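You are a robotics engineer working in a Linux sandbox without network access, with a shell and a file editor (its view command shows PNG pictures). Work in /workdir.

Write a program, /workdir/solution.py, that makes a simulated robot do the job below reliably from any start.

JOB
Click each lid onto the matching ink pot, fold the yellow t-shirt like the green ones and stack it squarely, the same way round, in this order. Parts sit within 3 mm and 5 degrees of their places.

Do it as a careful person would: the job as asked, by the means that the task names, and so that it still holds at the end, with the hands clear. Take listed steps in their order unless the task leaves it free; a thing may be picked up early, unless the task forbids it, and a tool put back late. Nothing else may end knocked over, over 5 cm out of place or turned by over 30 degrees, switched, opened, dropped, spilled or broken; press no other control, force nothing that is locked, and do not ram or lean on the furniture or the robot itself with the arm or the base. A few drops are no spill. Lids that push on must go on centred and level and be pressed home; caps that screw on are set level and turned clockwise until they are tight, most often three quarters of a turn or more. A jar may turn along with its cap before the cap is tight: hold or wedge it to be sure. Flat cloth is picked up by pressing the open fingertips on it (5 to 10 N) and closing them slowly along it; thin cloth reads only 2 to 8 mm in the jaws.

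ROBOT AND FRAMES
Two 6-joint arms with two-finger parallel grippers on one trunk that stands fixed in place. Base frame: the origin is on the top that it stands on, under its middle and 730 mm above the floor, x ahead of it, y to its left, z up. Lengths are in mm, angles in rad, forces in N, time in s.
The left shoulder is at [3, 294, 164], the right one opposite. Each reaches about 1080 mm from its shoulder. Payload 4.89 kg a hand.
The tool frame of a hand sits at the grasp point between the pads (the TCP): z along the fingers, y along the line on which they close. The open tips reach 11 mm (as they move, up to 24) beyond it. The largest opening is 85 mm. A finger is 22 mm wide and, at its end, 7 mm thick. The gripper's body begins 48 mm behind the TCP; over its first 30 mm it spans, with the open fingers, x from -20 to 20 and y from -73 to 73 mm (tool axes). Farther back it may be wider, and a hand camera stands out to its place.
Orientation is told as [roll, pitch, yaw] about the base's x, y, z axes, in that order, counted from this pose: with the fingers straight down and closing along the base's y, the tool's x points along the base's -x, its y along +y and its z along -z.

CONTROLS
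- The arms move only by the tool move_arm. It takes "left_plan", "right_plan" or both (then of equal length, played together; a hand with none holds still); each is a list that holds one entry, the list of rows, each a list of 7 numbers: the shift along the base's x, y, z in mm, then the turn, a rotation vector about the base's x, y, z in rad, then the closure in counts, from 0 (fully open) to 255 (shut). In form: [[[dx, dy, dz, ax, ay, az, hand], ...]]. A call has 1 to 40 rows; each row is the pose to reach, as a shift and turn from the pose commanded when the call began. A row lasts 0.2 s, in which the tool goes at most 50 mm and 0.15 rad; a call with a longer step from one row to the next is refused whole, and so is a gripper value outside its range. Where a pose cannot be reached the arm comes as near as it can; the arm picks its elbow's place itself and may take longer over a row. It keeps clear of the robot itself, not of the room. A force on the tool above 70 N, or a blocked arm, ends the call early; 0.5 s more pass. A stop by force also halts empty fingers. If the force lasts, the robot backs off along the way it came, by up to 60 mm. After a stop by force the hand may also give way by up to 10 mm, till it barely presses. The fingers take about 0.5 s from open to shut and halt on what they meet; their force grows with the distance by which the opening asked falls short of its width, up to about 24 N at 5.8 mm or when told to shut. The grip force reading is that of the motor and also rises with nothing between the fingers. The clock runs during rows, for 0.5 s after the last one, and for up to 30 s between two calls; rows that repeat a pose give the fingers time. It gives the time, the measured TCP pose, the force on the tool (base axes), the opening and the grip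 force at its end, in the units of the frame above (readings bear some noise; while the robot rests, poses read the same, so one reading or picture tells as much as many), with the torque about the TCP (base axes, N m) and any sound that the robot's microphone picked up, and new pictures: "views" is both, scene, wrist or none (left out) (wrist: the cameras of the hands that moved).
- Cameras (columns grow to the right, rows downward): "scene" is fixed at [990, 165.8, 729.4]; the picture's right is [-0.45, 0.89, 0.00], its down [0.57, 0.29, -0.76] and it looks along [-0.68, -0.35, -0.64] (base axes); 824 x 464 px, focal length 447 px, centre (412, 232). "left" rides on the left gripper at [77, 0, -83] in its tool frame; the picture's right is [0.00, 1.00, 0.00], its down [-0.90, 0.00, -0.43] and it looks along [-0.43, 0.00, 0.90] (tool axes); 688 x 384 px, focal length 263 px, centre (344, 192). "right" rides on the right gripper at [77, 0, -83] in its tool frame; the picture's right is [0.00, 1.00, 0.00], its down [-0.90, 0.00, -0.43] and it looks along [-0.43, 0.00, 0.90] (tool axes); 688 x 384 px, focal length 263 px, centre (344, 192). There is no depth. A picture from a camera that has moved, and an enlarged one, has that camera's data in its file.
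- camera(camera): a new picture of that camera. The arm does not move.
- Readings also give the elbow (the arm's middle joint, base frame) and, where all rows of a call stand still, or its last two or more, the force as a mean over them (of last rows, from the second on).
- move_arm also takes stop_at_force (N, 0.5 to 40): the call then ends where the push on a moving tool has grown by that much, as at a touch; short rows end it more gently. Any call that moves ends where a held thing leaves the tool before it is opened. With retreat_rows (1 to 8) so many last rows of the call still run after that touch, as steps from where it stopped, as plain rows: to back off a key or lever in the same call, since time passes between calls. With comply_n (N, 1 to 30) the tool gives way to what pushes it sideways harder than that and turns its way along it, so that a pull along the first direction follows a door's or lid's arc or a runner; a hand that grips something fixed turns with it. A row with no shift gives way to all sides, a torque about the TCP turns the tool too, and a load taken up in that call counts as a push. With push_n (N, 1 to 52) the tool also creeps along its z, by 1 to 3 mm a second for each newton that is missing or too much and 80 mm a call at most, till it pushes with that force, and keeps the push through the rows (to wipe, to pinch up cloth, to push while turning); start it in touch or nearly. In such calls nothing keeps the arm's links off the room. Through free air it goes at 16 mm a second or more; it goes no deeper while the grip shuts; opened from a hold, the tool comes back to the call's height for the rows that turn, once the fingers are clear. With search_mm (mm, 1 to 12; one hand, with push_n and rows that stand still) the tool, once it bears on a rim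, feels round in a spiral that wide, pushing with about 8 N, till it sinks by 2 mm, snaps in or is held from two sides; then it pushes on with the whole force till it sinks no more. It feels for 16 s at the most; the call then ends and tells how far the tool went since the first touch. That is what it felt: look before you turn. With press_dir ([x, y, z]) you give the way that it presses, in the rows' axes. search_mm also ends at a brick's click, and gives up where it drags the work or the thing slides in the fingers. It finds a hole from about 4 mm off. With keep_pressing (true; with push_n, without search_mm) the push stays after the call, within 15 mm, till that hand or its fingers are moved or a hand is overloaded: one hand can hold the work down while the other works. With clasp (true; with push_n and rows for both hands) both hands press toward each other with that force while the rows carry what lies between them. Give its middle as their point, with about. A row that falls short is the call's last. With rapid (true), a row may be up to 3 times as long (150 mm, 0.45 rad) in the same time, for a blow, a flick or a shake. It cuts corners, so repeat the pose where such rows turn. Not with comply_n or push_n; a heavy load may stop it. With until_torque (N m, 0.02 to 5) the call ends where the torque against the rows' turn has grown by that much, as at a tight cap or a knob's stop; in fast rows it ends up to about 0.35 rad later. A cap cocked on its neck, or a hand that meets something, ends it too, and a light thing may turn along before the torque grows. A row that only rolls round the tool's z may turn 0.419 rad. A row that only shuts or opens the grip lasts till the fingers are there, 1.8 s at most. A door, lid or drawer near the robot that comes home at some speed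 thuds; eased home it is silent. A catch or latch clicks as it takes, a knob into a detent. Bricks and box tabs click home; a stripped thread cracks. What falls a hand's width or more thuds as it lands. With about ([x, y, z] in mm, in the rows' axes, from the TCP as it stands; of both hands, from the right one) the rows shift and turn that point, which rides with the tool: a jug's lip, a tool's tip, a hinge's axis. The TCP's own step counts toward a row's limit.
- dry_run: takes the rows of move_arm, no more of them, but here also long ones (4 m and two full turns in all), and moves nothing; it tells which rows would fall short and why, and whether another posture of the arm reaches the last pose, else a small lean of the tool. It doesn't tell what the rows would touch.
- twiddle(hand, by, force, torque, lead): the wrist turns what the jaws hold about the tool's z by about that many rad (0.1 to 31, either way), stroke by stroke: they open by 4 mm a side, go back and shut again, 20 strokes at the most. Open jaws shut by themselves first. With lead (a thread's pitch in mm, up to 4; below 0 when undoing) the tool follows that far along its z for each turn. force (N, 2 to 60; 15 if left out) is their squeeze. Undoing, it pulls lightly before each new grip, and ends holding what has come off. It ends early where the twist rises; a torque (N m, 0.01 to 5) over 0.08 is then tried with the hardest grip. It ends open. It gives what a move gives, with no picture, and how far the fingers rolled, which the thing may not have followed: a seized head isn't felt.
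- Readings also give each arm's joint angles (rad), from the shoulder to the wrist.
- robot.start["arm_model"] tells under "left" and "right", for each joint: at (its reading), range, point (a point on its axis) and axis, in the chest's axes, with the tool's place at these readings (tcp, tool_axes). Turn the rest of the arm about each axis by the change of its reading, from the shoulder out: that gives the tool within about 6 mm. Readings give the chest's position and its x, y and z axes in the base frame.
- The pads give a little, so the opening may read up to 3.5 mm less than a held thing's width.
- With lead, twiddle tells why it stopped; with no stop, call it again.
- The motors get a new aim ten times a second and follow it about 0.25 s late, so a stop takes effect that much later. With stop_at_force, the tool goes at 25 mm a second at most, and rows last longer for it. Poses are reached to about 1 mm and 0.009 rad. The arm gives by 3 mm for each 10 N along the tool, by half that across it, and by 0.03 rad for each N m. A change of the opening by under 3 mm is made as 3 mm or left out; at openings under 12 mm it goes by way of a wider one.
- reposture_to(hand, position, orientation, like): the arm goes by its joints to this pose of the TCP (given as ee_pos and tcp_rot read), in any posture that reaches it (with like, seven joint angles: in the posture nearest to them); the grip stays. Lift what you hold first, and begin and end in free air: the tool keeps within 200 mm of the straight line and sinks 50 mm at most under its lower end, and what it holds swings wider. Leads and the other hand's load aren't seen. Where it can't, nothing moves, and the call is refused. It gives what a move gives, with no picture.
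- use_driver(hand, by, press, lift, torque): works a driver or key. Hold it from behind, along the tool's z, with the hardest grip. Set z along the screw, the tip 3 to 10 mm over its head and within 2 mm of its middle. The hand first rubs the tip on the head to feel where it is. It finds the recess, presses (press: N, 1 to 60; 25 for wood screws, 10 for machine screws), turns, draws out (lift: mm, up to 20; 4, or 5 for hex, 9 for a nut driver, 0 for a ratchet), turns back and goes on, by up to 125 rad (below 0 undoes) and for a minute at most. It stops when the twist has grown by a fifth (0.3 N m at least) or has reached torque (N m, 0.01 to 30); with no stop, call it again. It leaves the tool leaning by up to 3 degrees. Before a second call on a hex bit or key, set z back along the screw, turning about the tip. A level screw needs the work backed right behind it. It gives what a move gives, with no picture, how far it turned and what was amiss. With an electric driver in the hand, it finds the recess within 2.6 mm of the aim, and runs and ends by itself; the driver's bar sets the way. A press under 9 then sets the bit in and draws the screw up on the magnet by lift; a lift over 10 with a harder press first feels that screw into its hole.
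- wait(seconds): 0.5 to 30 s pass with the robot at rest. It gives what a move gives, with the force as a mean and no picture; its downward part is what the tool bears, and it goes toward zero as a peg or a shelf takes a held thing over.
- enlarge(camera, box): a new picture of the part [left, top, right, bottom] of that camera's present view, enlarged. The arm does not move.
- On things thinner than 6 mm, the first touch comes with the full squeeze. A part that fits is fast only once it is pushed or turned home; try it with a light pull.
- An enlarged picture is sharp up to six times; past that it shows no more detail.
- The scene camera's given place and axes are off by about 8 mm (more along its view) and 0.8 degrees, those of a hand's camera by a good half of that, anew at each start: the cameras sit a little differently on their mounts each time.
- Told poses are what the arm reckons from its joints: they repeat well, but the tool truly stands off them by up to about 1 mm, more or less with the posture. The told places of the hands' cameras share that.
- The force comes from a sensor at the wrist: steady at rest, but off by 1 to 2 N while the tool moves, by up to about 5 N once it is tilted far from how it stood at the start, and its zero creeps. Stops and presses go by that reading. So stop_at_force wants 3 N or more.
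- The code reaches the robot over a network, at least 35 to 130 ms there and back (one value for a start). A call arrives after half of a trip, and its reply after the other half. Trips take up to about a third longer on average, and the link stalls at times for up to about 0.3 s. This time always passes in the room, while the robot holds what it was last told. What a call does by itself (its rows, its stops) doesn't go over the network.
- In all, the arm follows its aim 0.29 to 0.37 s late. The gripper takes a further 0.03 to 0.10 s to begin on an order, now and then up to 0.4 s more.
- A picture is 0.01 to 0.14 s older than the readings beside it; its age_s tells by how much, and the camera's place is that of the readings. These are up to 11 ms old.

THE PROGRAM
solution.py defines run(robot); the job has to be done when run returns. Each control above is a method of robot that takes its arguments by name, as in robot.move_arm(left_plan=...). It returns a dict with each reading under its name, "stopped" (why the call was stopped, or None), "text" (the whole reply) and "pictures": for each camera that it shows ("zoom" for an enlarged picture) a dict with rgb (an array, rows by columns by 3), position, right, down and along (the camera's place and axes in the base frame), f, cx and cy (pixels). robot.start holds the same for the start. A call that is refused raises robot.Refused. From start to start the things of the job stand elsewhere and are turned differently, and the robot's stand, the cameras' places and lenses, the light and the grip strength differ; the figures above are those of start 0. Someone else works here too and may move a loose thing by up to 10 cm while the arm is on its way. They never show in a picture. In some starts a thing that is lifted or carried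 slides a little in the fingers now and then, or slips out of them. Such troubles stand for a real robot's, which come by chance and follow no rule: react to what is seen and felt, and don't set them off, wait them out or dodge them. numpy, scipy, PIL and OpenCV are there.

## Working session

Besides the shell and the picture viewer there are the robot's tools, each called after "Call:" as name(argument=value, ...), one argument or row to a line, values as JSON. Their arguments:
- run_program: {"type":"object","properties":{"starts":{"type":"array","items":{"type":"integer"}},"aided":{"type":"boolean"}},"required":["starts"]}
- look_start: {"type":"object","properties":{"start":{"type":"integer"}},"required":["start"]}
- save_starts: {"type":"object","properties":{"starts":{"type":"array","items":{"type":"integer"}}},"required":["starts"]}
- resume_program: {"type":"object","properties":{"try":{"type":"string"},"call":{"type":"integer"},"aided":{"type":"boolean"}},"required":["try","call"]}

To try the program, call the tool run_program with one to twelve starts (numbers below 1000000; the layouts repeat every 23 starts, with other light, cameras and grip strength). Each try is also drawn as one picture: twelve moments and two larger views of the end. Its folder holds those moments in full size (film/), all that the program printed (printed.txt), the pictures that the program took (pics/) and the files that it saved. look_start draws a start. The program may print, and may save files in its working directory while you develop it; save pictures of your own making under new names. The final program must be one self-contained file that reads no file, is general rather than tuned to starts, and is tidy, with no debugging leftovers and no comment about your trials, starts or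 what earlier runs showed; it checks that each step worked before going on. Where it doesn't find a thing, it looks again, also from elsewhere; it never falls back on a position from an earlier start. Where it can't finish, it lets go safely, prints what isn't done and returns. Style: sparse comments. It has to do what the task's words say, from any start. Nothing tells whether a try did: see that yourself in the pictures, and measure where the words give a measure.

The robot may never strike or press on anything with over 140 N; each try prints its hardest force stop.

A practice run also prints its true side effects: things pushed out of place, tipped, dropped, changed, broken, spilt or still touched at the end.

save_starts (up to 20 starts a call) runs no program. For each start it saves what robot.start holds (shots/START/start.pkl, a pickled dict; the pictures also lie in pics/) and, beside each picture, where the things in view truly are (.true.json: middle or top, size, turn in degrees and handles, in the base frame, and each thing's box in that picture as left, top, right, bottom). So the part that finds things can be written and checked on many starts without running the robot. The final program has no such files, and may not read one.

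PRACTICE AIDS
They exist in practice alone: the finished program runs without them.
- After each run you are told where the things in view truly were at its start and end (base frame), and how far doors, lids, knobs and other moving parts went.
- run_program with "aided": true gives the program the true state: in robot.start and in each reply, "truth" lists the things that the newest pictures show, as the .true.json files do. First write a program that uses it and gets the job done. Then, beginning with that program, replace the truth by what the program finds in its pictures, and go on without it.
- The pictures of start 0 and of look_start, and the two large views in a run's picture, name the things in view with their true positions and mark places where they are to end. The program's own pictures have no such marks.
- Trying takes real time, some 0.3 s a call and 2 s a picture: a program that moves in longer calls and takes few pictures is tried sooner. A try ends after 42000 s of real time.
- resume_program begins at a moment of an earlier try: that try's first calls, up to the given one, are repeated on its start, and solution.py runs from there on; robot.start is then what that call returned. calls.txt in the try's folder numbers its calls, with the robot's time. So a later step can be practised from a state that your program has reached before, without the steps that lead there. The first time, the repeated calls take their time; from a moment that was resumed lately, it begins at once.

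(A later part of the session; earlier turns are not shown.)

Call:
run_program(
  starts=[0,1,2,4,9,12,13,15,19,20,21,22],
  aided=true,
)

```text
start 0: the program ran to its end; ended at 282 s after 93 calls; force stops 0; side effects: none; picture: runs/029_start0/film.png
truly, at the start (base frame, mm): ink pot strip middle [421.0, 100.0, 21.0], turned 91.0 degrees; green pot lid middle [356.0, 183.0, 11.0], turned 91.0 degrees; blue pot lid middle [542.0, 163.0, 11.0], turned 146.0 degrees; red pot lid middle [255.0, 172.0, 9.0], turned 127.0 degrees; purple pot lid middle [482.0, 186.0, 11.0], turned 91.0 degrees; black pot lid middle [419.0, 184.0, 11.0], turned 91.0 degrees; yellow t-shirt middle [176.0, -604.0, 33.0], its own corners (two of the hem, then the upper outer ends) [[132.0, -580.0, 1.0], [196.0, -594.0, 1.0], [263.0, -602.0, 1.0], [106.0, -630.0, 1.0]], the middle of its top edge [219.0, -609.0, 40.0], 18% lying open; folded green t-shirt middle [463.0, -613.0, 31.0], turned 87.0 degrees; folded green t-shirt middle [464.0, -613.0, 10.0], turned 84.0 degrees; inking mat middle [420.0, 142.0, 3.0], turned 91.0 degrees
truly, at the end (base frame, mm): ink pot strip middle [421.0, 100.0, 21.0], turned 91.0 degrees; green pot lid middle [356.0, 183.0, 11.0], turned 91.0 degrees; blue pot lid middle [542.0, 163.0, 11.0], turned 146.0 degrees; red pot lid middle [255.0, 172.0, 9.0], turned 127.0 degrees; purple pot lid middle [482.0, 186.0, 11.0], turned 91.0 degrees; black pot lid middle [419.0, 184.0, 11.0], turned 91.0 degrees; yellow t-shirt middle [139.0, -164.0, 18.0], its own corners (two of the hem, then the upper outer ends) [[111.0, -125.0, 49.0], [225.0, -345.0, 9.0], [39.0, -143.0, 1.0], [255.0, -58.0, 9.0]], the middle of its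 top edge [108.0, -98.0, 2.0], 36% lying open

start 1: the program ran to its end; ended at 299 s after 100 calls; force stops 0; side effects: none; picture: runs/029_start1/film.png
truly, at the start (base frame, mm): ink pot strip middle [530.0, 91.0, 21.0], turned 93.0 degrees; green pot lid middle [462.0, 211.0, 10.0], turned -52.0 degrees; blue pot lid middle [652.0, 180.0, 11.0], turned 93.0 degrees; red pot lid middle [373.0, 165.0, 11.0], turned -83.0 degrees; purple pot lid middle [589.0, 178.0, 11.0], turned 93.0 degrees; black pot lid middle [531.0, 165.0, 11.0], turned 26.0 degrees; yellow t-shirt middle [280.0, -581.0, 33.0], its own corners (two of the hem, then the upper outer ends) [[230.0, -579.0, 1.0], [294.0, -563.0, 1.0], [357.0, -540.0, 1.0], [229.0, -636.0, 1.0]], the middle of its top edge [321.0, -566.0, 40.0], 19% lying open; inking mat middle [528.0, 133.0, 3.0], turned 93.0 degrees; folded green t-shirt middle [564.0, -623.0, 31.0], turned 83.0 degrees; folded green t-shirt middle [566.0, -620.0, 10.0], turned 81.0 degrees
truly, at the end (base frame, mm): ink pot strip middle [530.0, 91.0, 21.0], turned 93.0 degrees; green pot lid middle [462.0, 211.0, 10.0], turned -52.0 degrees; blue pot lid middle [652.0, 180.0, 11.0], turned 93.0 degrees; red pot lid middle [373.0, 165.0, 11.0], turned -83.0 degrees; purple pot lid middle [589.0, 178.0, 11.0], turned 93.0 degrees; black pot lid middle [531.0, 165.0, 11.0], turned 26.0 degrees; yellow t-shirt middle [340.0, -237.0, 7.0], its own corners (two of the hem, then the upper outer ends) [[602.0, -233.0, 13.0], [460.0, -459.0, 2.0], [202.0, -326.0, 9.0], [278.0, -69.0, 17.0]], the middle of its top edge [175.0, -152.0, 6.0], 80% lying open; folded green t-shirt middle [564.0, -623.0, 31.0], turned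 83.0 degrees; folded green t-shirt middle [566.0, -620.0, 10.0], turned 81.0 degrees; inking mat middle [528.0, 133.0, 3.0], turned 93.0 degrees

start 2: the program ran to its end; ended at 270 s after 105 calls; force stops 0; side effects: none; picture: runs/029_start2/film.png
truly, at the start (base frame, mm): ink pot strip middle [571.0, 111.0, 21.0], turned 107.0 degrees; green pot lid middle [486.0, 173.0, 11.0], turned 107.0 degrees; blue pot lid middle [697.0, 220.0, 11.0], turned -17.0 degrees; red pot lid middle [426.0, 154.0, 11.0], turned 107.0 degrees; purple pot lid middle [607.0, 210.0, 11.0], turned 107.0 degrees; black pot lid middle [547.0, 191.0, 11.0], turned 107.0 degrees; yellow t-shirt middle [323.0, -590.0, 33.0], its own corners (two of the hem, then the upper outer ends) [[276.0, -573.0, 1.0], [342.0, -577.0, 1.0], [409.0, -574.0, 1.0], [258.0, -628.0, 1.0]], the middle of its top edge [367.0, -587.0, 39.0], 18% lying open; inking mat middle [559.0, 151.0, 3.0], turned 107.0 degrees; folded green t-shirt middle [611.0, -579.0, 31.0], turned 93.0 degrees; folded green t-shirt middle [612.0, -584.0, 10.0], turned 90.0 degrees
truly, at the end (base frame, mm): ink pot strip middle [571.0, 111.0, 21.0], turned 107.0 degrees; green pot lid middle [486.0, 173.0, 11.0], turned 107.0 degrees; blue pot lid middle [697.0, 220.0, 11.0], turned -17.0 degrees; red pot lid middle [426.0, 154.0, 11.0], turned 107.0 degrees; purple pot lid middle [607.0, 210.0, 11.0], turned 107.0 degrees; black pot lid middle [547.0, 191.0, 11.0], turned 107.0 degrees; yellow t-shirt middle [467.0, -288.0, 6.0], its own corners (two of the hem, then the upper outer ends) [[561.0, -55.0, 20.0], [733.0, -296.0, 9.0], [468.0, -509.0, 18.0], [287.0, -157.0, 11.0]], the middle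 of its top edge [295.0, -400.0, 2.0], 88% lying open; inking mat middle [559.0, 151.0, 3.0], turned 107.0 degrees; folded green t-shirt middle [611.0, -579.0, 31.0], turned 93.0 degrees; folded green t-shirt middle [612.0, -584.0, 10.0], turned 90.0 degrees

start 4: the program ran to its end; ended at 150 s after 58 calls; force stops 0; side effects: fern tee on the floor; picture: runs/029_start4/film.png
truly, at the start (base frame, mm): ink pot strip middle [607.0, 89.0, 21.0], turned 90.0 degrees; green pot lid middle [546.0, 150.0, 11.0], turned 177.0 degrees; blue pot lid middle [763.0, 192.0, 10.0], turned -157.0 degrees; red pot lid middle [488.0, 190.0, 11.0], turned 165.0 degrees; purple pot lid middle [662.0, 162.0, 11.0], turned -152.0 degrees; black pot lid middle [606.0, 173.0, 11.0], turned 90.0 degrees; yellow t-shirt middle [362.0, -603.0, 33.0], its own corners (two of the hem, then the upper outer ends) [[317.0, -581.0, 1.0], [382.0, -592.0, 1.0], [449.0, -597.0, 1.0], [293.0, -633.0, 1.0]], the middle of its top edge [406.0, -605.0, 39.0], 18% lying open; inking mat middle [607.0, 131.0, 3.0], turned 90.0 degrees; folded green t-shirt middle [671.0, -627.0, 31.0], turned 94.0 degrees; folded green t-shirt middle [670.0, -633.0, 10.0], turned 91.0 degrees
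truly, at the end (base frame, mm): ink pot strip middle [607.0, 89.0, 21.0], turned 90.0 degrees; green pot lid middle [546.0, 150.0, 11.0], turned 177.0 degrees; blue pot lid middle [763.0, 192.0, 10.0], turned -157.0 degrees; red pot lid middle [488.0, 190.0, 11.0], turned 165.0 degrees; purple pot lid middle [662.0, 162.0, 11.0], turned -152.0 degrees; black pot lid middle [606.0, 173.0, 11.0], turned 90.0 degrees; yellow t-shirt middle [849.0, -183.0, -704.0], its own corners (two of the hem, then the upper outer ends) [[804.0, -183.0, -657.0], [868.0, -8.0, -714.0], [836.0, -131.0, -721.0], [822.0, -104.0, -727.0]], the middle of its top edge [790.0, -256.0, -729.0], 19% lying open

start 9: the program ran to its end; ended at 318 s after 109 calls; force stops 0; side effects: none; picture: runs/029_start9/film.png
truly, at the start (base frame, mm): ink pot strip middle [683.0, 73.0, 21.0], turned -82.0 degrees; green pot lid middle [756.0, 159.0, 11.0], turned 53.0 degrees; blue pot lid middle [761.0, 234.0, 9.0], turned 130.0 degrees; red pot lid middle [498.0, 161.0, 11.0], turned -51.0 degrees; purple pot lid middle [670.0, 220.0, 11.0], turned -82.0 degrees; black pot lid middle [623.0, 185.0, 11.0], turned 94.0 degrees; yellow t-shirt middle [355.0, -662.0, 33.0], its own corners (two of the hem, then the upper outer ends) [[306.0, -651.0, 1.0], [371.0, -647.0, 1.0], [437.0, -636.0, 1.0], [295.0, -707.0, 1.0]], the middle of its top edge [397.0, -654.0, 39.0], 18% lying open; inking mat middle [626.0, 143.0, 3.0], turned 94.0 degrees
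truly, at the end (base frame, mm): ink pot strip middle [683.0, 73.0, 21.0], turned -82.0 degrees; green pot lid middle [756.0, 159.0, 11.0], turned 53.0 degrees; blue pot lid middle [761.0, 234.0, 9.0], turned 130.0 degrees; red pot lid middle [498.0, 161.0, 11.0], turned -51.0 degrees; purple pot lid middle [670.0, 220.0, 11.0], turned -82.0 degrees; black pot lid middle [623.0, 185.0, 11.0], turned 94.0 degrees; yellow t-shirt middle [432.0, -251.0, 6.0], its own corners (two of the hem, then the upper outer ends) [[690.0, -227.0, 25.0], [550.0, -496.0, 13.0], [277.0, -384.0, 6.0], [429.0, -30.0, 14.0]], the middle of its top edge [253.0, -146.0, 2.0], 89% lying open; folded green t-shirt middle [671.0, -594.0, 31.0], turned 95.0 degrees; folded green t-shirt middle [671.0, -599.0, 10.0], turned 92.0 degrees; inking mat middle [626.0, 143.0, 3.0], turned 94.0 degrees

start 12: the program ran to its end; ended at 315 s after 105 calls; force stops 0; side effects: none; picture: runs/029_start12/film.png
truly, at the start (base frame, mm): ink pot strip middle [515.0, 108.0, 21.0], turned 90.0 degrees; green pot lid middle [450.0, 218.0, 11.0], turned -4.0 degrees; blue pot lid middle [671.0, 235.0, 8.0], turned 46.0 degrees; red pot lid middle [354.0, 183.0, 10.0], turned 52.0 degrees; purple pot lid middle [578.0, 192.0, 11.0], turned 90.0 degrees; black pot lid middle [508.0, 172.0, 11.0], turned -178.0 degrees; yellow t-shirt middle [248.0, -655.0, 33.0], its own corners (two of the hem, then the upper outer ends) [[202.0, -638.0, 1.0], [267.0, -643.0, 1.0], [334.0, -640.0, 1.0], [183.0, -691.0, 1.0]], the middle of its top edge [292.0, -653.0, 39.0], 18% lying open; inking mat middle [515.0, 150.0, 3.0], turned 90.0 degrees; folded green t-shirt middle [569.0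, -590.0, 31.0], turned 93.0 degrees; folded green t-shirt middle [569.0, -594.0, 10.0], turned 91.0 degrees
truly, at the end (base frame, mm): ink pot strip middle [515.0, 108.0, 21.0], turned 90.0 degrees; green pot lid middle [450.0, 218.0, 11.0], turned -4.0 degrees; blue pot lid middle [671.0, 235.0, 8.0], turned 46.0 degrees; red pot lid middle [354.0, 183.0, 10.0], turned 52.0 degrees; purple pot lid middle [578.0, 192.0, 11.0], turned 90.0 degrees; black pot lid middle [508.0, 172.0, 11.0], turned -178.0 degrees; yellow t-shirt middle [338.0, -271.0, 13.0], its own corners (two of the hem, then the upper outer ends) [[561.0, -305.0, 11.0], [511.0, -268.0, 2.0], [243.0, -117.0, 6.0], [371.0, -205.0, 24.0]], the middle of its top edge [125.0, -269.0, 14.0], 41% lying open; folded green t-shirt middle [569.0, -590.0, 31.0], turned 93.0 degrees; folded green t-shirt middle [569.0, -594.0, 10.0], turned 91.0 degrees

start 13: the program ran to its end; ended at 275 s after 101 calls; force stops 0; side effects: fern tee on the floor; picture: runs/029_start13/film.png
truly, at the start (base frame, mm): ink pot strip middle [527.0, 63.0, 21.0], turned 80.0 degrees; green pot lid middle [478.0, 179.0, 11.0], turned 126.0 degrees; blue pot lid middle [725.0, 151.0, 9.0], turned 110.0 degrees; red pot lid middle [410.0, 188.0, 11.0], turned -160.0 degrees; purple pot lid middle [644.0, 187.0, 11.0], turned -167.0 degrees; black pot lid middle [570.0, 181.0, 11.0], turned -73.0 degrees; yellow t-shirt middle [301.0, -618.0, 33.0], its own corners (two of the hem, then the upper outer ends) [[252.0, -607.0, 1.0], [317.0, -603.0, 1.0], [383.0, -591.0, 1.0], [241.0, -663.0, 1.0]], the middle of its top edge [343.0, -610.0, 40.0], 18% lying open; folded green t-shirt middle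 [610.0, -588.0, 31.0], turned 94.0 degrees; inking mat middle [560.0, 142.0, 3.0], turned 90.0 degrees; folded green t-shirt middle [609.0, -594.0, 10.0], turned 92.0 degrees
truly, at the end (base frame, mm): ink pot strip middle [527.0, 63.0, 21.0], turned 80.0 degrees; green pot lid middle [478.0, 179.0, 11.0], turned 126.0 degrees; blue pot lid middle [725.0, 151.0, 9.0], turned 110.0 degrees; red pot lid middle [410.0, 188.0, 11.0], turned -160.0 degrees; purple pot lid middle [644.0, 187.0, 11.0], turned -167.0 degrees; black pot lid middle [570.0, 181.0, 11.0], turned -73.0 degrees; yellow t-shirt middle [744.0, -283.0, -713.0], its own corners (two of the hem, then the upper outer ends) [[737.0, -59.0, -712.0], [766.0, -144.0, -727.0], [635.0, -386.0, -724.0], [764.0, -280.0, -676.0]], the middle of its top edge [745.0, -458.0, -728.0], 32% lying open; folded green t-shirt middle [610.0, -588.0, 31.0], turned 94.0 degrees; folded green t-shirt middle [609.0, -594.0, 10.0], turned 92.0 degrees; inking mat middle [560.0, 142.0, 3.0], turned 90.0 degrees

start 15: the program ran to its end; ended at 182 s after 77 calls; force stops 0; side effects: fern tee on the floor; picture: runs/029_start15/film.png
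truly, at the start (base frame, mm): ink pot strip middle [112.0, 166.0, 21.0], turned 147.0 degrees; green pot lid middle [27.0, 272.0, 11.0], turned 141.0 degrees; blue pot lid middle [205.0, 402.0, 11.0], turned 142.0 degrees; red pot lid middle [-32.0, 202.0, 9.0], turned 62.0 degrees; purple pot lid middle [212.0, 312.0, 11.0], turned 51.0 degrees; black pot lid middle [96.0, 303.0, 11.0], turned 131.0 degrees; yellow t-shirt middle [479.0, -420.0, 33.0], its own corners (two of the hem, then the upper outer ends) [[442.0, -453.0, 1.0], [477.0, -398.0, 1.0], [507.0, -338.0, 1.0], [480.0, -495.0, 1.0]], the middle of its top edge [498.0, -381.0, 39.0], 18% lying open; folded green t-shirt middle [684.0, -250.0, 31.0], turned 136.0 degrees; folded green t-shirt middle [687.0, -251.0, 10.0], turned 133.0 degrees
truly, at the end (base frame, mm): ink pot strip middle [112.0, 166.0, 21.0], turned 147.0 degrees; green pot lid middle [27.0, 272.0, 11.0], turned 141.0 degrees; blue pot lid middle [205.0, 402.0, 11.0], turned 142.0 degrees; red pot lid middle [-32.0, 202.0, 9.0], turned 62.0 degrees; purple pot lid middle [212.0, 312.0, 11.0], turned 51.0 degrees; black pot lid middle [96.0, 303.0, 11.0], turned 131.0 degrees; yellow t-shirt middle [396.0, 324.0, -706.0], its own corners (two of the hem, then the upper outer ends) [[423.0, 382.0, -724.0], [341.0, 315.0, -723.0], [499.0, 200.0, -716.0], [244.0, 369.0, -724.0]], the middle of its top edge [375.0, 221.0, -723.0], 31% lying open

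start 19: the program ran to its end; ended at 141 s after 57 calls; force stops 0; side effects: fern tee on the floor; picture: runs/029_start19/film.png
truly, at the start (base frame, mm): ink pot strip middle [393.0, 76.0, 21.0], turned -80.0 degrees; green pot lid middle [488.0, 225.0, 9.0], turned -116.0 degrees; blue pot lid middle [672.0, 122.0, 10.0], turned 66.0 degrees; red pot lid middle [352.0, 210.0, 9.0], turned 179.0 degrees; purple pot lid middle [607.0, 94.0, 11.0], turned 56.0 degrees; black pot lid middle [667.0, 209.0, 9.0], turned -73.0 degrees; yellow t-shirt middle [273.0, -591.0, 33.0], its own corners (two of the hem, then the upper outer ends) [[229.0, -567.0, 1.0], [293.0, -581.0, 1.0], [360.0, -588.0, 1.0], [203.0, -618.0, 1.0]], the middle of its top edge [316.0, -595.0, 39.0], 18% lying open; folded green t-shirt middle [559.0, -629.0, 31.0], turned 95.0 degrees; folded green t-shirt middle [559.0, -635.0, 10.0], turned 92.0 degrees; inking mat middle [510.0, 139.0, 3.0], turned 87.0 degrees
truly, at the end (base frame, mm): ink pot strip middle [393.0, 76.0, 21.0], turned -80.0 degrees; green pot lid middle [488.0, 225.0, 9.0], turned -116.0 degrees; blue pot lid middle [672.0, 122.0, 10.0], turned 66.0 degrees; red pot lid middle [352.0, 210.0, 9.0], turned 179.0 degrees; purple pot lid middle [607.0, 94.0, 11.0], turned 56.0 degrees; black pot lid middle [667.0, 209.0, 9.0], turned -73.0 degrees; yellow t-shirt middle [732.0, -154.0, -715.0], its own corners (two of the hem, then the upper outer ends) [[862.0, -323.0, -711.0], [709.0, -95.0, -687.0], [746.0, 61.0, -712.0], [696.0, -231.0, -704.0]], the middle of its top edge [667.0, -59.0, -716.0], 35% lying open; inking mat middle [510.0, 139.0, 3.0], turned 87.0 degrees

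start 20: the program ran to its end; ended at 161 s after 61 calls; force stops 0; side effects: fern tee on the floor; picture: runs/029_start20/film.png
truly, at the start (base frame, mm): ink pot strip middle [368.0, 100.0, 21.0], turned -78.0 degrees; green pot lid middle [415.0, 198.0, 11.0], turned 77.0 degrees; blue pot lid middle [532.0, 72.0, 11.0], turned -92.0 degrees; red pot lid middle [354.0, 212.0, 11.0], turned 77.0 degrees; purple pot lid middle [538.0, 169.0, 11.0], turned 77.0 degrees; black pot lid middle [592.0, 151.0, 11.0], turned -76.0 degrees; yellow t-shirt middle [197.0, -632.0, 33.0], its own corners (two of the hem, then the upper outer ends) [[157.0, -602.0, 1.0], [218.0, -625.0, 1.0], [283.0, -642.0, 1.0], [124.0, -648.0, 1.0]], the middle of its top edge [239.0, -642.0, 40.0], 19% lying open; inking mat middle [467.0, 143.0, 3.0], turned 77.0 degrees; folded green t-shirt middle [513.0, -621.0, 31.0], turned 87.0 degrees; folded green t-shirt middle [515.0, -621.0, 10.0], turned 85.0 degrees
truly, at the end (base frame, mm): ink pot strip middle [368.0, 100.0, 21.0], turned -78.0 degrees; green pot lid middle [415.0, 198.0, 11.0], turned 77.0 degrees; blue pot lid middle [532.0, 72.0, 11.0], turned -92.0 degrees; red pot lid middle [354.0, 212.0, 11.0], turned 77.0 degrees; purple pot lid middle [538.0, 169.0, 11.0], turned 77.0 degrees; black pot lid middle [592.0, 151.0, 11.0], turned -76.0 degrees; yellow t-shirt middle [683.0, -217.0, -709.0], its own corners (two of the hem, then the upper outer ends) [[771.0, -117.0, -720.0], [746.0, -159.0, -728.0], [703.0, -347.0, -726.0], [683.0, -31.0, -724.0]], the middle of its top edge [725.0, -174.0, -728.0], 26% lying open

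start 21: the program ran to its end; ended at 208 s after 81 calls; force stops 0; side effects: fern tee on the floor; picture: runs/029_start21/film.png
truly, at the start (base frame, mm): ink pot strip middle [577.0, 72.0, 21.0], turned -107.0 degrees; green pot lid middle [454.0, 165.0, 10.0], turned 73.0 degrees; blue pot lid middle [766.0, 206.0, 11.0], turned 75.0 degrees; red pot lid middle [493.0, 220.0, 11.0], turned 93.0 degrees; purple pot lid middle [681.0, 169.0, 11.0], turned -56.0 degrees; black pot lid middle [614.0, 186.0, 11.0], turned 91.0 degrees; yellow t-shirt middle [360.0, -625.0, 33.0], its own corners (two of the hem, then the upper outer ends) [[310.0, -618.0, 1.0], [375.0, -609.0, 1.0], [440.0, -592.0, 1.0], [304.0, -675.0, 1.0]], the middle of its top edge [402.0, -614.0, 40.0], 19% lying open; inking mat middle [614.0, 144.0, 3.0], turned 91.0 degrees; folded green t-shirt middle [670.0, -615.0, 31.0], turned 88.0 degrees
truly, at the end (base frame, mm): ink pot strip middle [577.0, 72.0, 21.0], turned -107.0 degrees; green pot lid middle [454.0, 165.0, 10.0], turned 73.0 degrees; blue pot lid middle [766.0, 206.0, 11.0], turned 75.0 degrees; red pot lid middle [493.0, 220.0, 11.0], turned 93.0 degrees; purple pot lid middle [681.0, 169.0, 11.0], turned -56.0 degrees; black pot lid middle [614.0, 186.0, 11.0], turned 91.0 degrees; yellow t-shirt middle [825.0, -201.0, -709.0], its own corners (two of the hem, then the upper outer ends) [[786.0, -84.0, -720.0], [871.0, -111.0, -709.0], [832.0, -213.0, -724.0], [878.0, -90.0, -724.0]], the middle of its top edge [778.0, -217.0, -728.0], 23% lying open

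start 22: the program ran to its end; ended at 199 s after 80 calls; force stops 0; side effects: fern tee on the floor; picture: runs/029_start22/film.png
truly, at the start (base frame, mm): ink pot strip middle [675.0, 71.0, 21.0], turned 94.0 degrees; green pot lid middle [470.0, 73.0, 10.0], turned -93.0 degrees; blue pot lid middle [753.0, 210.0, 10.0], turned 44.0 degrees; red pot lid middle [537.0, 198.0, 11.0], turned -166.0 degrees; purple pot lid middle [680.0, 164.0, 11.0], turned -64.0 degrees; black pot lid middle [487.0, 135.0, 11.0], turned 73.0 degrees; yellow t-shirt middle [357.0, -609.0, 33.0], its own corners (two of the hem, then the upper outer ends) [[319.0, -577.0, 1.0], [378.0, -603.0, 1.0], [442.0, -623.0, 1.0], [283.0, -621.0, 1.0]], the middle of its top edge [398.0, -621.0, 40.0], 19% lying open; inking mat middle [623.0, 132.0, 3.0], turned 89.0 degrees
truly, at the end (base frame, mm): ink pot strip middle [675.0, 71.0, 21.0], turned 94.0 degrees; green pot lid middle [470.0, 73.0, 10.0], turned -93.0 degrees; blue pot lid middle [753.0, 210.0, 10.0], turned 44.0 degrees; red pot lid middle [537.0, 198.0, 11.0], turned -166.0 degrees; purple pot lid middle [680.0, 164.0, 11.0], turned -64.0 degrees; black pot lid middle [487.0, 135.0, 11.0], turned 73.0 degrees; yellow t-shirt middle [873.0, -127.0, -706.0], its own corners (two of the hem, then the upper outer ends) [[787.0, -55.0, -723.0], [886.0, -236.0, -722.0], [965.0, -237.0, -722.0], [834.0, -235.0, -724.0]], the middle of its top edge [949.0, -171.0, -681.0], 24% lying open
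```

```bash
cd /workdir; for s in 2 13 19; do echo "=== $s"; grep -v "pile\|goals" runs/029_start$s/log.txt | cut -c1-250 | sed 's/array//g; s/np.float64//g' | head -32; done
```

```text
=== 2
[35] study left 4 36 [-2.5  2.8  2.9] [ 0.4 -0. ] [470.9  80.9  34.9] [49.9 14.7  0.1] 5
[77] study right 4 37 [1.9 1.  4.3] [-0.2  1.9] [471.3  80.8  35.5] [49.7 15.2  0.1] 5
[85] table [ 523.1 -251.     0. ] -0.4855422973632766 523.2523803710938 442.44171142578125 222.22085571289062 252.22085571289062
[184] look 1 spread t=75 0.0 {'top_z': 111.0, 'own_corners': [[276.0, -573.0, 1.0], [342.0, -577.0, 1.0], [409.0, -574.0, 1.0], [258.0, -628.0, 1.0]], 'lies_open': 0.18, 'neck': [367.0, -587.0, 39.0]}
[184] body 0.42 False 166 0.0 176 26612.0
[184] pair ['cuff2:17', 'cuff3:36'] apart 208
[184] ready 0.09692015044623421
[346] pinch {'right': (([0., 0., 0., 1.]), ([ 404.4, -577.4,    4.6]), 8.0)} []
[470] move True {'right': (([ 482.3, -350.2,   11.2]), 7.6, ([ 0.4, -1. ,  0.1]))} []
[514] look 2 spread t=91 0.0 {'top_z': 63.0, 'own_corners': [[326.0, -563.0, 2.0], [372.0, -480.0, 2.0], [481.0, -343.0, 14.0], [440.0, -554.0, 1.0]], 'lies_open': 0.27, 'neck': [468.0, -374.0, 21.0]}
[515] body 0.55 False 204 0.0 104 38508.0
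[515] pair ['cuff2:19', 'hem0:31'] apart 310
[515] ready 7.396397338751223
[662] pinch {'left': (([1. , 0. , 0.6, 0.5]), ([ 483.2, -339. ,    2.4]), 7.2), 'right': (([ 1. ,  0. , -0.3,  0.5]), ([ 332.6, -578.3,    2.8]), 5.1)} []
[766] move True {'left': (([419. , -63.7, 356.6]), 7.2, ([ 1.5, -0.1, -1. ])), 'right': (([ 415.9, -335.3,  356.4]), 4.8, ([ 0.9,  0.6, -1.4]))} []
[850] move False {'left': (([418.8, -18. , 356.6]), 7.2, ([ 0.8, -2.8, -0.7])), 'right': (([ 415. , -380.7,  356.2]), 4.8, ([ 1.4,  3.1, -1.6]))} ["stopped in row 12 (right hand): the force on the tool changed by as much as was as
[850] span 362.7701495771013 450
[950] move True {'left': (([529.6, -23.4, 271.9]), 7.2, ([ 0.6, -1.6, -0.6])), 'right': (([ 527. , -378.7,  270.9]), 4.8, ([ 1.2,  2.4, -1. ]))} []
[1067] move True {'left': (([704.9, -25. ,  16.8]), 7.2, ([ 1.3, -1.5, -0.7])), 'right': (([ 701.9, -379.7,   15.2]), 4.4, ([ 0.6,  2.7, -0.5]))} []
[1122] look 4 spread t=120 0.0 {'top_z': 55.0, 'own_corners': [[700.0, -371.0, 1.0], [571.0, -224.0, 2.0], [729.0, -25.0, 10.0], [651.0, -223.0, 1.0]], 'lies_open': 0.35, 'neck': [726.0, -75.0, 24.0]}
[1122] body 0.69 False 231 0.0 96 48876.0
[1122] pair ['cuff2:42', 'hem1:16'] apart 272
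[1125] ready 43.24703578657572
[1389] pinch {'left': (([1. , 0. , 0.6, 0.5]), ([707.3, -14.4,   5.7]), 6.5), 'right': (([1. , 0. , 0.3, 0.5]), ([ 582.7, -225.2,    3.5]), 3.2)} []
[1490] move True {'left': (([171.6,  24.6, 446.5]), 4.0, ([ 1.8,  0. , -0.7])), 'right': (([  41.9, -186.2,  445. ]), 3.2, ([-1.2,  2.3,  1. ]))} []
[1548] move False {'left': (([208.9,  86.3, 446. ]), 4.0, ([ 0.4, -3. , -1.3])), 'right': (([   4.6, -247.6,  444.8]), 3.2, ([0.6, 4. , 1.2]))} ["stopped in row 17 (right hand): the force on the tool changed by as much as was aske
[1548] span 391.42343071255306 380
[1589] move True {'left': (([303.7,  24.6, 362.5]), 4.0, ([ 0.4, -1.6, -1. ])), 'right': (([ 101.3, -302.5,  362.4]), 3.2, ([-0.4,  3.2,  1. ]))} []
[1669] move True {'left': (([ 610.5, -163.9,   14.6]), 3.6, ([ 0.7, -2.1, -0.6])), 'right': (([ 407.6, -490.4,   14.8]), 3.2, ([0.4, 4.2, 0.9]))} []
[1707] look 6 spread t=159 62.0 {'top_z': 43.0, 'own_corners': [[233.0, -337.0, 2.0], [405.0, -481.0, 7.0], [490.0, -167.0, 17.0], [360.0, -69.0, 1.0]], 'lies_open': 0.67, 'neck': [575.0, -188.0, 17.0]}
[1718] look 7 spread t=174 0.0 {'top_z': 43.0, 'own_corners': [[233.0, -337.0, 2.0], [405.0, -481.0, 7.0], [490.0, -167.0, 17.0], [360.0, -69.0, 1.0]], 'lies_open': 0.67, 'neck': [575.0, -188.0, 17.0]}
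[1719] body 0.75 False 303 1080.0 343 98372.0
=== 13
[34] study left 4 37 [-0.6  1.4  1.5] [-0.1 -0. ] [424.3  78.5  37.3] [51.2 -8.8 -1.2] 5
[67] study right 4 33 [-0.9  5.3  4.1] [-0.  2.] [425.2  79.1  37.2] [51.2 -8.8 -1. ] 5
[78] table [ 523.2 -252.5    0. ] 0.0 522.0 442.0 222.0 254.0
[177] look 1 spread t=89 0.0 {'top_z': 111.0, 'own_corners': [[252.0, -607.0, 1.0], [317.0, -603.0, 1.0], [383.0, -591.0, 1.0], [241.0, -663.0, 1.0]], 'lies_open': 0.18, 'neck': [343.0, -610.0, 40.0]}
[178] body 0.43 False 167 0.0 169 26620.0
[178] pair ['cuff2:20', 'cuff3:38'] apart 206
[178] ready 0.09437544793946229
[327] pinch {'right': (([0., 0., 0., 1.]), ([ 380. , -597.1,    4.3]), 8.0)} []
[443] move True {'right': (([ 453.1, -362.1,   11.9]), 7.1, ([-0.1,  0.1,  0.2]))} []
[487] look 2 spread t=105 0.0 {'top_z': 59.0, 'own_corners': [[293.0, -598.0, 2.0], [344.0, -505.0, 2.0], [454.0, -357.0, 10.0], [427.0, -583.0, 1.0]], 'lies_open': 0.3, 'neck': [429.0, -395.0, 22.0]}
[487] body 0.53 False 218 0.0 152 42452.0
[487] pair ['cuff2:13', 'hem0:15'] apart 318
[487] ready 8.68307419134346
[613] pinch {'left': (([1. , 0. , 0.6, 0.5]), ([ 453.6, -358.2,    2.3]), 6.7), 'right': (([ 1. ,  0. , -0.3,  0.5]), ([ 296. , -603.2,    2.5]), 8.0)} []
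[724] move True {'left': (([ 418.2, -102.3,  355.8]), 6.3, ([ 0.3,  0.1, -0.6])), 'right': (([ 418.1, -380.7,  356.6]), 7.6, ([ 0.1,  0.8, -0.8]))} []
[802] move False {'left': (([418.8, -53.8, 354.9]), 6.3, ([ 0. , -1.6, -0.9])), 'right': (([ 417.9, -429.7,  355.3]), 7.6, ([-0.5,  3.3, -0.8]))} ["stopped in row 13 (right hand): the force on the tool changed by as much as was as
[802] span 375.9604866694364 450
[884] move True {'left': (([528.8, -58.1, 272.8]), 6.3, ([-0.5, -0.7, -0.2])), 'right': (([ 529.4, -426.5,  271.5]), 7.6, ([-0.7,  2.3, -0.2]))} []
[1016] move True {'left': (([704.2, -58.6,  17.4]), 6.3, ([-0.5, -0.7, -0.1])), 'right': (([ 704.5, -426.3,   16.8]), 7.6, ([-0.3,  1.8, -0.5]))} []
[1069] look 4 spread t=133 0.0 {'top_z': 59.0, 'own_corners': [[721.0, -428.0, 13.0], [571.0, -269.0, 2.0], [713.0, -57.0, 8.0], [636.0, -241.0, 1.0]], 'lies_open': 0.34, 'neck': [713.0, -109.0, 33.0]}
[1069] body 0.65 False 252 0.0 98 47916.0
[1069] pair ['cuff2:17', 'hem1:19'] apart 291
[1072] ready 43.508687428755835
[1185] pinch {'left': (([1. , 0. , 0.6, 0.5]), ([718.2, -56.8,  -1. ]), 4.4), 'right': (([1. , 0. , 0.3, 0.5]), ([ 580.8, -272.8,    3.8]), 3.1)} []
[1339] move True {'left': (([153. ,  23.5, 446.5]), 4.4, ([-0.5,  0.7,  0. ])), 'right': (([  19.7, -196.4,  445.2]), 3.1, ([ 1.1,  0.3, -0.6]))} []
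[1397] move False {'left': (([174.5,  59.6, 445.7]), 4.4, ([-2.3, -1.5, -0.6])), 'right': (([  -1.6, -231.7,  445.5]), 3.1, ([ 2.1,  2.3, -1.1]))} ["stopped in row 11 (left hand): the force on the tool changed by as much as was as
[1397] span 340.4527989095833 380
[1455] move True {'left': (([266.6,   0.1, 362.8]), 4.4, ([-1.8, -0.2, -0.1])), 'right': (([  95.1, -286.4,  361.6]), 3.1, ([ 1.6,  1.8, -0.2]))} []
[1553] move True {'left': (([ 575.2, -185.9,   15.4]), 4.0, ([-2.2, -0.4,  0.1])), 'right': (([ 403.7, -472.1,   13.4]), 3.1, ([1.2, 1.6, 0.4]))} []
[1589] look 6 spread t=166 40.0 {'top_z': 57.0, 'own_corners': [[189.0, -386.0, 7.0], [424.0, -438.0, 10.0], [605.0, -208.0, 34.0], [266.0, -78.0, 1.0]], 'lies_open': 0.81, 'neck': [521.0, -105.0, 2.0]}
[1596] look 7 spread t=174 0.0 {'top_z': 57.0, 'own_corners': [[189.0, -386.0, 7.0], [424.0, -438.0, 10.0], [605.0, -208.0, 34.0], [266.0, -78.0, 1.0]], 'lies_open': 0.81, 'neck': [521.0, -105.0, 2.0]}
[1596] body 0.72 True 396 2728.0 409 121344.0
=== 19
[23] study left 4 33 [-0.   1.   7.3] [0.4 1.3] [495.2  96.2  35.6] [-51.1  -9.5  -0.1] 5
[56] study right 4 27 [0.  4.6 3.2] [ 0.1 -0.6] [494.7  96.8  35.9] [-51.  -10.   -0.1] 5
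[62] table [ 474.5 -267.2    0. ] 0.6510604023933367 554.5551147460938 444.8349609375 222.41748046875 254.41748046875
[172] look 1 spread t=71 0.0 {'top_z': 111.0, 'own_corners': [[229.0, -567.0, 1.0], [293.0, -581.0, 1.0], [360.0, -588.0, 1.0], [203.0, -618.0, 1.0]], 'lies_open': 0.18, 'neck': [316.0, -595.0, 39.0]}
[174] body 0.43 False 139 0.0 201 26468.0
[174] pair ['cuff2:17', 'cuff3:38'] apart 208
[174] ready 0.0887870237380317
[354] pinch {'right': (([0., 0., 0., 1.]), ([ 354.6, -590.7,    5. ]), 8.4)} []
[491] move True {'right': (([ 455.3, -367.3,   11.7]), 7.6, ([-0.6, -0.6,  1. ]))} []
[544] look 2 spread t=87 0.0 {'top_z': 62.0, 'own_corners': [[280.0, -564.0, 2.0], [337.0, -485.0, 2.0], [450.0, -347.0, 10.0], [398.0, -575.0, 1.0]], 'lies_open': 0.28, 'neck': [437.0, -389.0, 19.0]}
[544] body 0.56 False 205 0.0 106 40480.0
[544] pair ['cuff2:19', 'hem0:32'] apart 310
[545] ready 10.205794995387551
[772] pinch {'left': (([0. , 0. , 0.3, 0.5]), ([ 454. , -347.9,    1.9]), 8.4), 'right': (([ 1. ,  0. , -0.3,  0.5]), ([ 291. , -580. ,    3.2]), 4.8)} []
[864] move True {'left': (([369.1, -61. , 354.7]), 8.0, ([-0.2,  0.3,  0.3])), 'right': (([ 369.7, -334.2,  356.8]), 4.3, ([-0.3,  0.5, -0.8]))} []
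[1009] move False {'left': (([367.7,  29.6, 354.4]), 5.2, ([ 0.3, -1.7,  0.9])), 'right': (([ 371.3, -424.9,  357. ]), 4.3, ([-0.4,  1.8, -1. ]))} ["stopped in row 21 (right hand): the force on the tool changed by as much as was a
[1009] span 454.4629123267376 450
[1082] move True {'left': (([477.6,  26.8, 271.4]), 5.2, ([-0.6, -1. ,  0.4])), 'right': (([ 482.9, -420.9,  270.8]), 4.3, ([-0.4,  1.8, -1.2]))} []
[1187] move True {'left': (([747.6,  30.3,  13.6]), 5.2, ([-0.1, -1. ,  0.8])), 'right': (([ 752.5, -418.2,   13. ]), 4.3, ([-0.8,  1.1, -0.9]))} []
[1235] look 4 spread t=133 None {'top_z': -678.0, 'own_corners': [[862.0, -323.0, -711.0], [709.0, -95.0, -687.0], [746.0, 61.0, -712.0], [696.0, -231.0, -704.0]], 'lies_open': 0.35, 'neck': [667.0, -59.0, -716.0]}
[1241] look 5 spread t=138 None {'top_z': -678.0, 'own_corners': [[862.0, -323.0, -711.0], [709.0, -95.0, -687.0], [746.0, 61.0, -712.0], [696.0, -231.0, -704.0]], 'lies_open': 0.35, 'neck': [667.0, -59.0, -716.0]}
[1244] look 6 spread t=140 None {'top_z': -678.0, 'own_corners': [[862.0, -323.0, -711.0], [709.0, -95.0, -687.0], [746.0, 61.0, -712.0], [696.0, -231.0, -704.0]], 'lies_open': 0.35, 'neck': [667.0, -59.0, -716.0]}
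[1247] look 7 spread t=141 None {'top_z': -678.0, 'own_corners': [[862.0, -323.0, -711.0], [709.0, -95.0, -687.0], [746.0, 61.0, -712.0], [696.0, -231.0, -704.0]], 'lies_open': 0.35, 'neck': [667.0, -59.0, -716.0]}
[1247] Traceback (most recent call last):
  File "solution.py", line 2060, in run
    body = S.spread()
  File "solution.py", line 1800, in spread
    shirt = self.look(*(() if attempt else (420, 130, 12.0)), tag='spread')
  File "solution.py", line 1631, in look
    raise Unfinished("the yellow shirt was not found")
<run_path>.Unfinished: the yellow shirt was not found
```

```bash
cd /workdir/tmp; cat seq.py; python seq.py 029 0,1,2,4,9,12,13,15,19,20,21,22 "skip=0,cols=8,k=0.5" 
```

```text
from c4 import *
import glob
def seq(dirs,pat='v_*.pkl',k=0.62,half=300,skip=0,cols=9):
    rows=[]
    for d in dirs:
        ims=[]
        for f in sorted(glob.glob(d+'/'+pat))[skip:]:
            pic,t=loadpk(f); P=find_shirt(pic,t['centre'] if t else [480,-280,0])
            if P is None: continue
            im=draw(P,half=half,k=1,marks=t['own_corners'] if t else ())
            im=cv2.resize(im,None,fx=k,fy=k,interpolation=cv2.INTER_AREA)
            cv2.putText(im,d.split('start')[-1]+' '+f.split('/v_')[-1][:-4],(3,12),0,.42,(255,255,255),1)
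            ims.append(im)
        while len(ims)%cols: ims.append(0*ims[0])
        rows+=[np.hstack(ims[i:i+cols]) for i in range(0,len(ims),cols)]
    cv2.imwrite('a.png',np.vstack(rows))
if __name__=='__main__':
    seq(['../runs/%s_start%s'%(sys.argv[1],s) for s in sys.argv[2].split(',')],**eval('dict(%s)'%(sys.argv[3] if len(sys.argv)>3 else '')))
```

View /workdir/tmp/a.png

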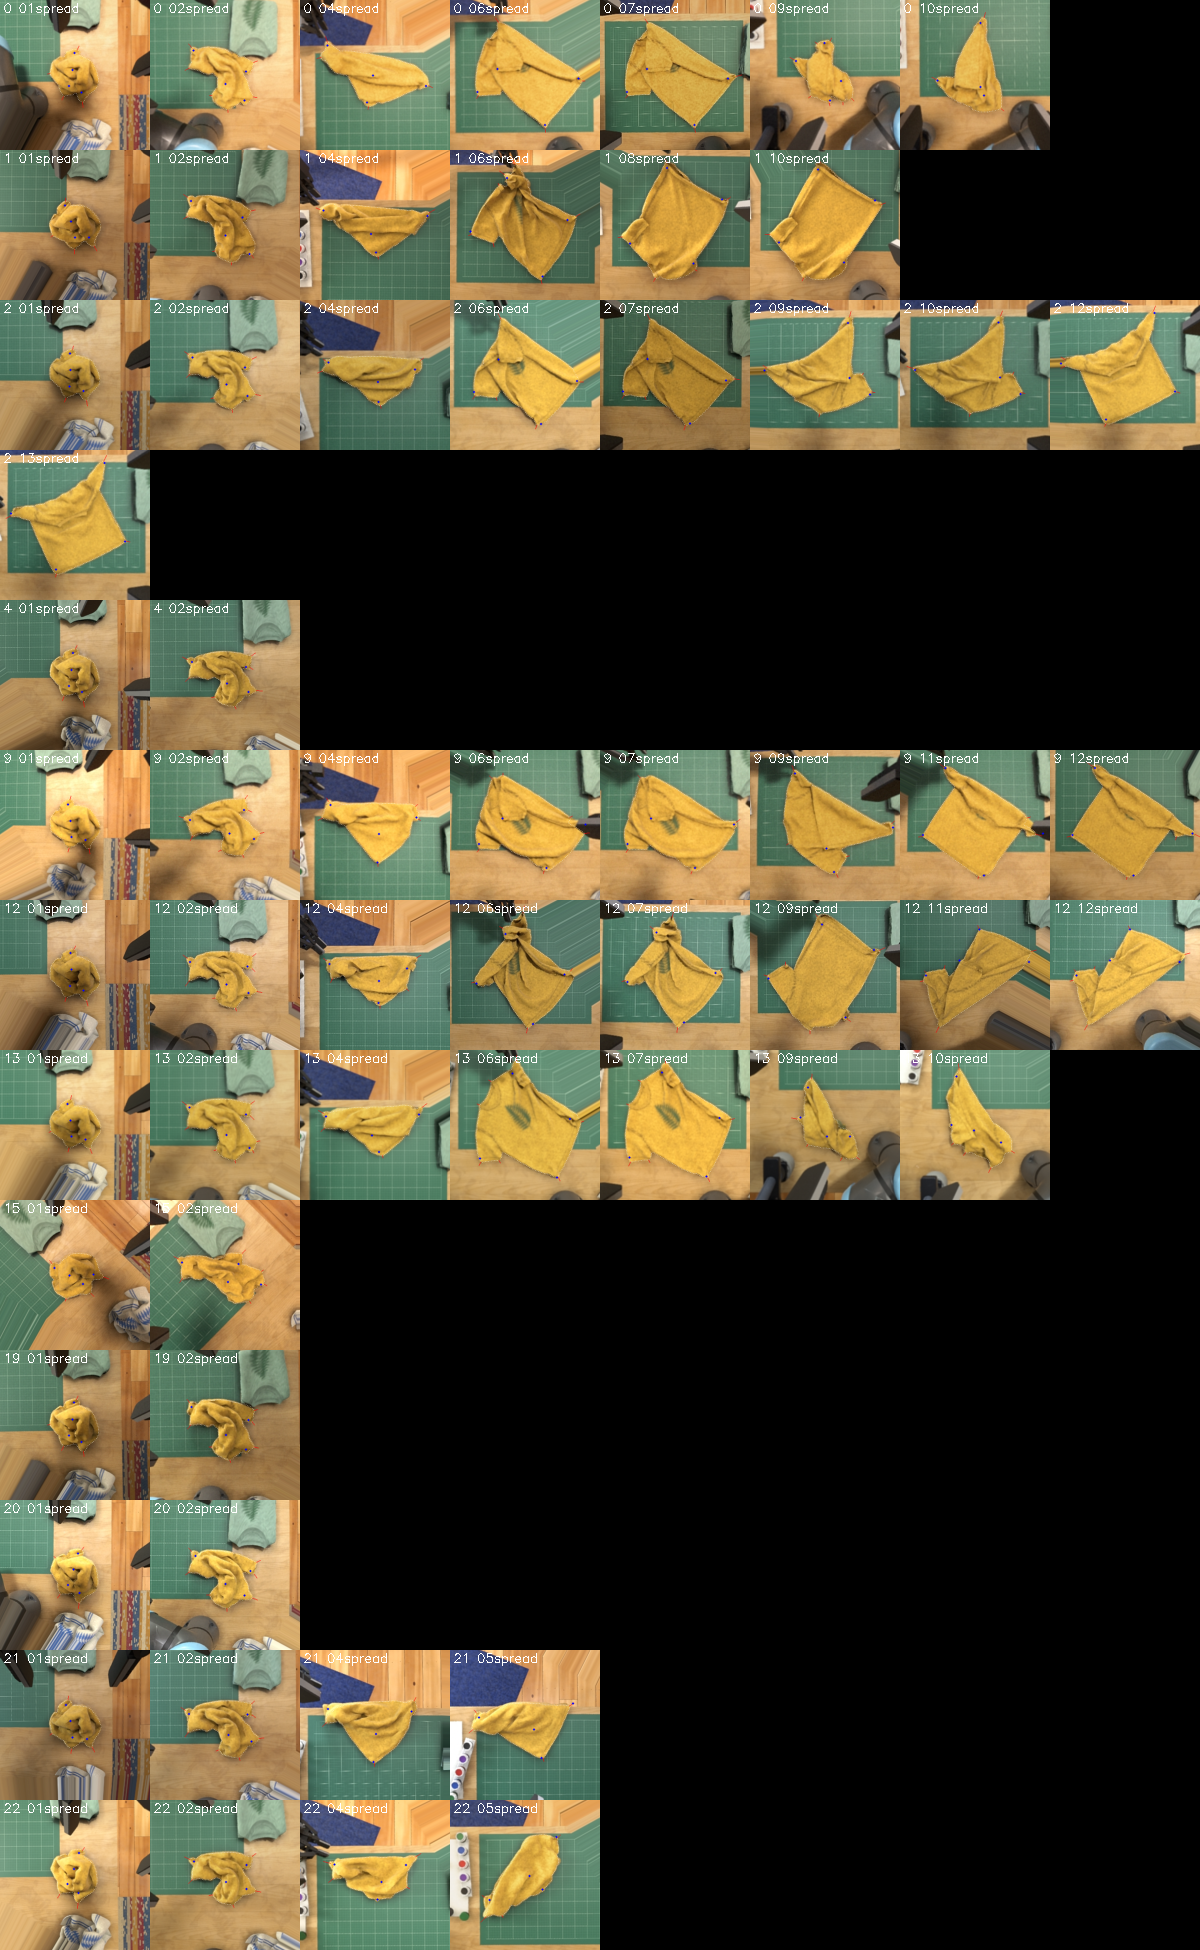

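```bash
cd /workdir; for s in 0 1 2 4 9 12 13 15 19 20 21 22; do echo "== $s: $(grep -E "pair|span|body|draw" runs/029_start$s/log.txt | sed -E "s/^\[[0-9]+\] //; s/[\[']//g; s/\]//g; s/(\.[0-9]{2})[0-9]+/\1/g; s/body ([0-9.]+) [A-Za-z]+ [0-9]+ ([0-9]+)\.0.*/b\1\/\2/; s/pair //; s/ apart//" | tr '\n' ';' | cut -c1-420)"; done
```

```text
== 0: b0.42/0;cuff2:17, cuff3:36 207;b0.56/0;cuff2:12, hem0:37 314;span 378.91 450;b0.65/0;cuff2:53, hem1:15 272;span 383.98 380;b0.74/0;cuff3:14, hem1:33 437;span 485.39 380;b0.48/0;cuff3:8, hem1:21 158;b0.69/0;hem1:24, cuff2:85 369;    body = S.spread();
== 1: b0.43/0;cuff2:15, cuff3:37 208;b0.55/0;cuff2:19, hem0:10 344;span 407.50 450;b0.69/0;cuff2:14, hem1:18 297;span 326.73 380;b0.67/1120;hem0:13, hem1:37 288;span 303.34 380;b0.92/0;span 280.21 284;b0.96/0;span 295.68 284;    body = S.spread();
== 2: b0.42/0;cuff2:17, cuff3:36 208;b0.55/0;cuff2:19, hem0:31 310;span 362.77 450;b0.69/0;cuff2:42, hem1:16 272;span 391.42 380;b0.75/1080;cuff3:13, hem1:32 445;span 381.98 380;b0.6/0;cuff3:10, cuff2:9 444;span 379.99 380;b0.99/0;span 291.26 284;    body = S.spread();
== 4: b0.42/0;cuff2:17, cuff3:35 206;b0.54/0;cuff2:21, hem0:34 303;span 357.23 450;    body = S.spread();
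== 9: b0.43/0;cuff2:20, cuff3:35 206;b0.55/0;cuff2:24, hem0:33 308;span 373.06 450;b0.72/0;cuff2:61, hem1:2 289;span 424.68 380;b0.72/1428;cuff3:21, hem1:11 443;span 449.97 380;b0.68/0;cuff3:14, cuff2:11 448;span 476.58 380;b0.99/16;span 298.57 284;    body = S.spread();
== 12: b0.43/0;cuff2:17, cuff3:38 206;b0.55/0;cuff2:16, hem0:36 308;span 347.66 450;b0.68/0;cuff2:17, hem1:9 274;span 302.84 380;b0.85/1344;hem0:31, hem1:21 281;span 283.03 380;b0.79/0;hem0:38, cuff2:153 457;span 484.29 380;b0.68/0;hem1:2, hem0:36 241;    body = S.spread();
== 13: b0.43/0;cuff2:20, cuff3:38 206;b0.53/0;cuff2:13, hem0:15 318;span 375.96 450;b0.65/0;cuff2:17, hem1:19 291;span 340.45 380;b0.72/2728;cuff3:19, hem1:45 438;span 500.11 380;b0.59/0;cuff3:13, hem1:36 169;b0.61/0;hem1:29, cuff2:106 410;span 426.77 450;    body = S.spread();
== 15: b0.43/0;cuff2:18, cuff3:38 211;b0.63/0;cuff2:23, hem0:10 357;span 479.49 450;    body = S.spread();
== 19: b0.43/0;cuff2:17, cuff3:38 208;b0.56/0;cuff2:19, hem0:32 310;span 454.46 450;    body = S.spread();
== 20: b0.43/0;cuff2:17, cuff3:37 208;b0.53/0;cuff2:21, hem0:32 304;span 460.94 450;    body = S.spread();
== 21: b0.43/0;cuff2:19, cuff3:36 207;b0.56/0;cuff2:21, hem0:33 315;span 346.95 450;b0.64/0;cuff2:51, hem1:5 254;b0.76/0;cuff2:55, hem0:17 398;span 413.93 450;    body = S.spread();
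== 22: b0.42/0;cuff2:18, cuff3:38 207;b0.53/0;cuff2:19, hem0:38 293;span 320.64 450;b0.63/0;cuff2:17, cuff2:56 62;b0.61/0;cuff2:68, hem0:5 425;span 448.21 450;    body = S.spread();
```

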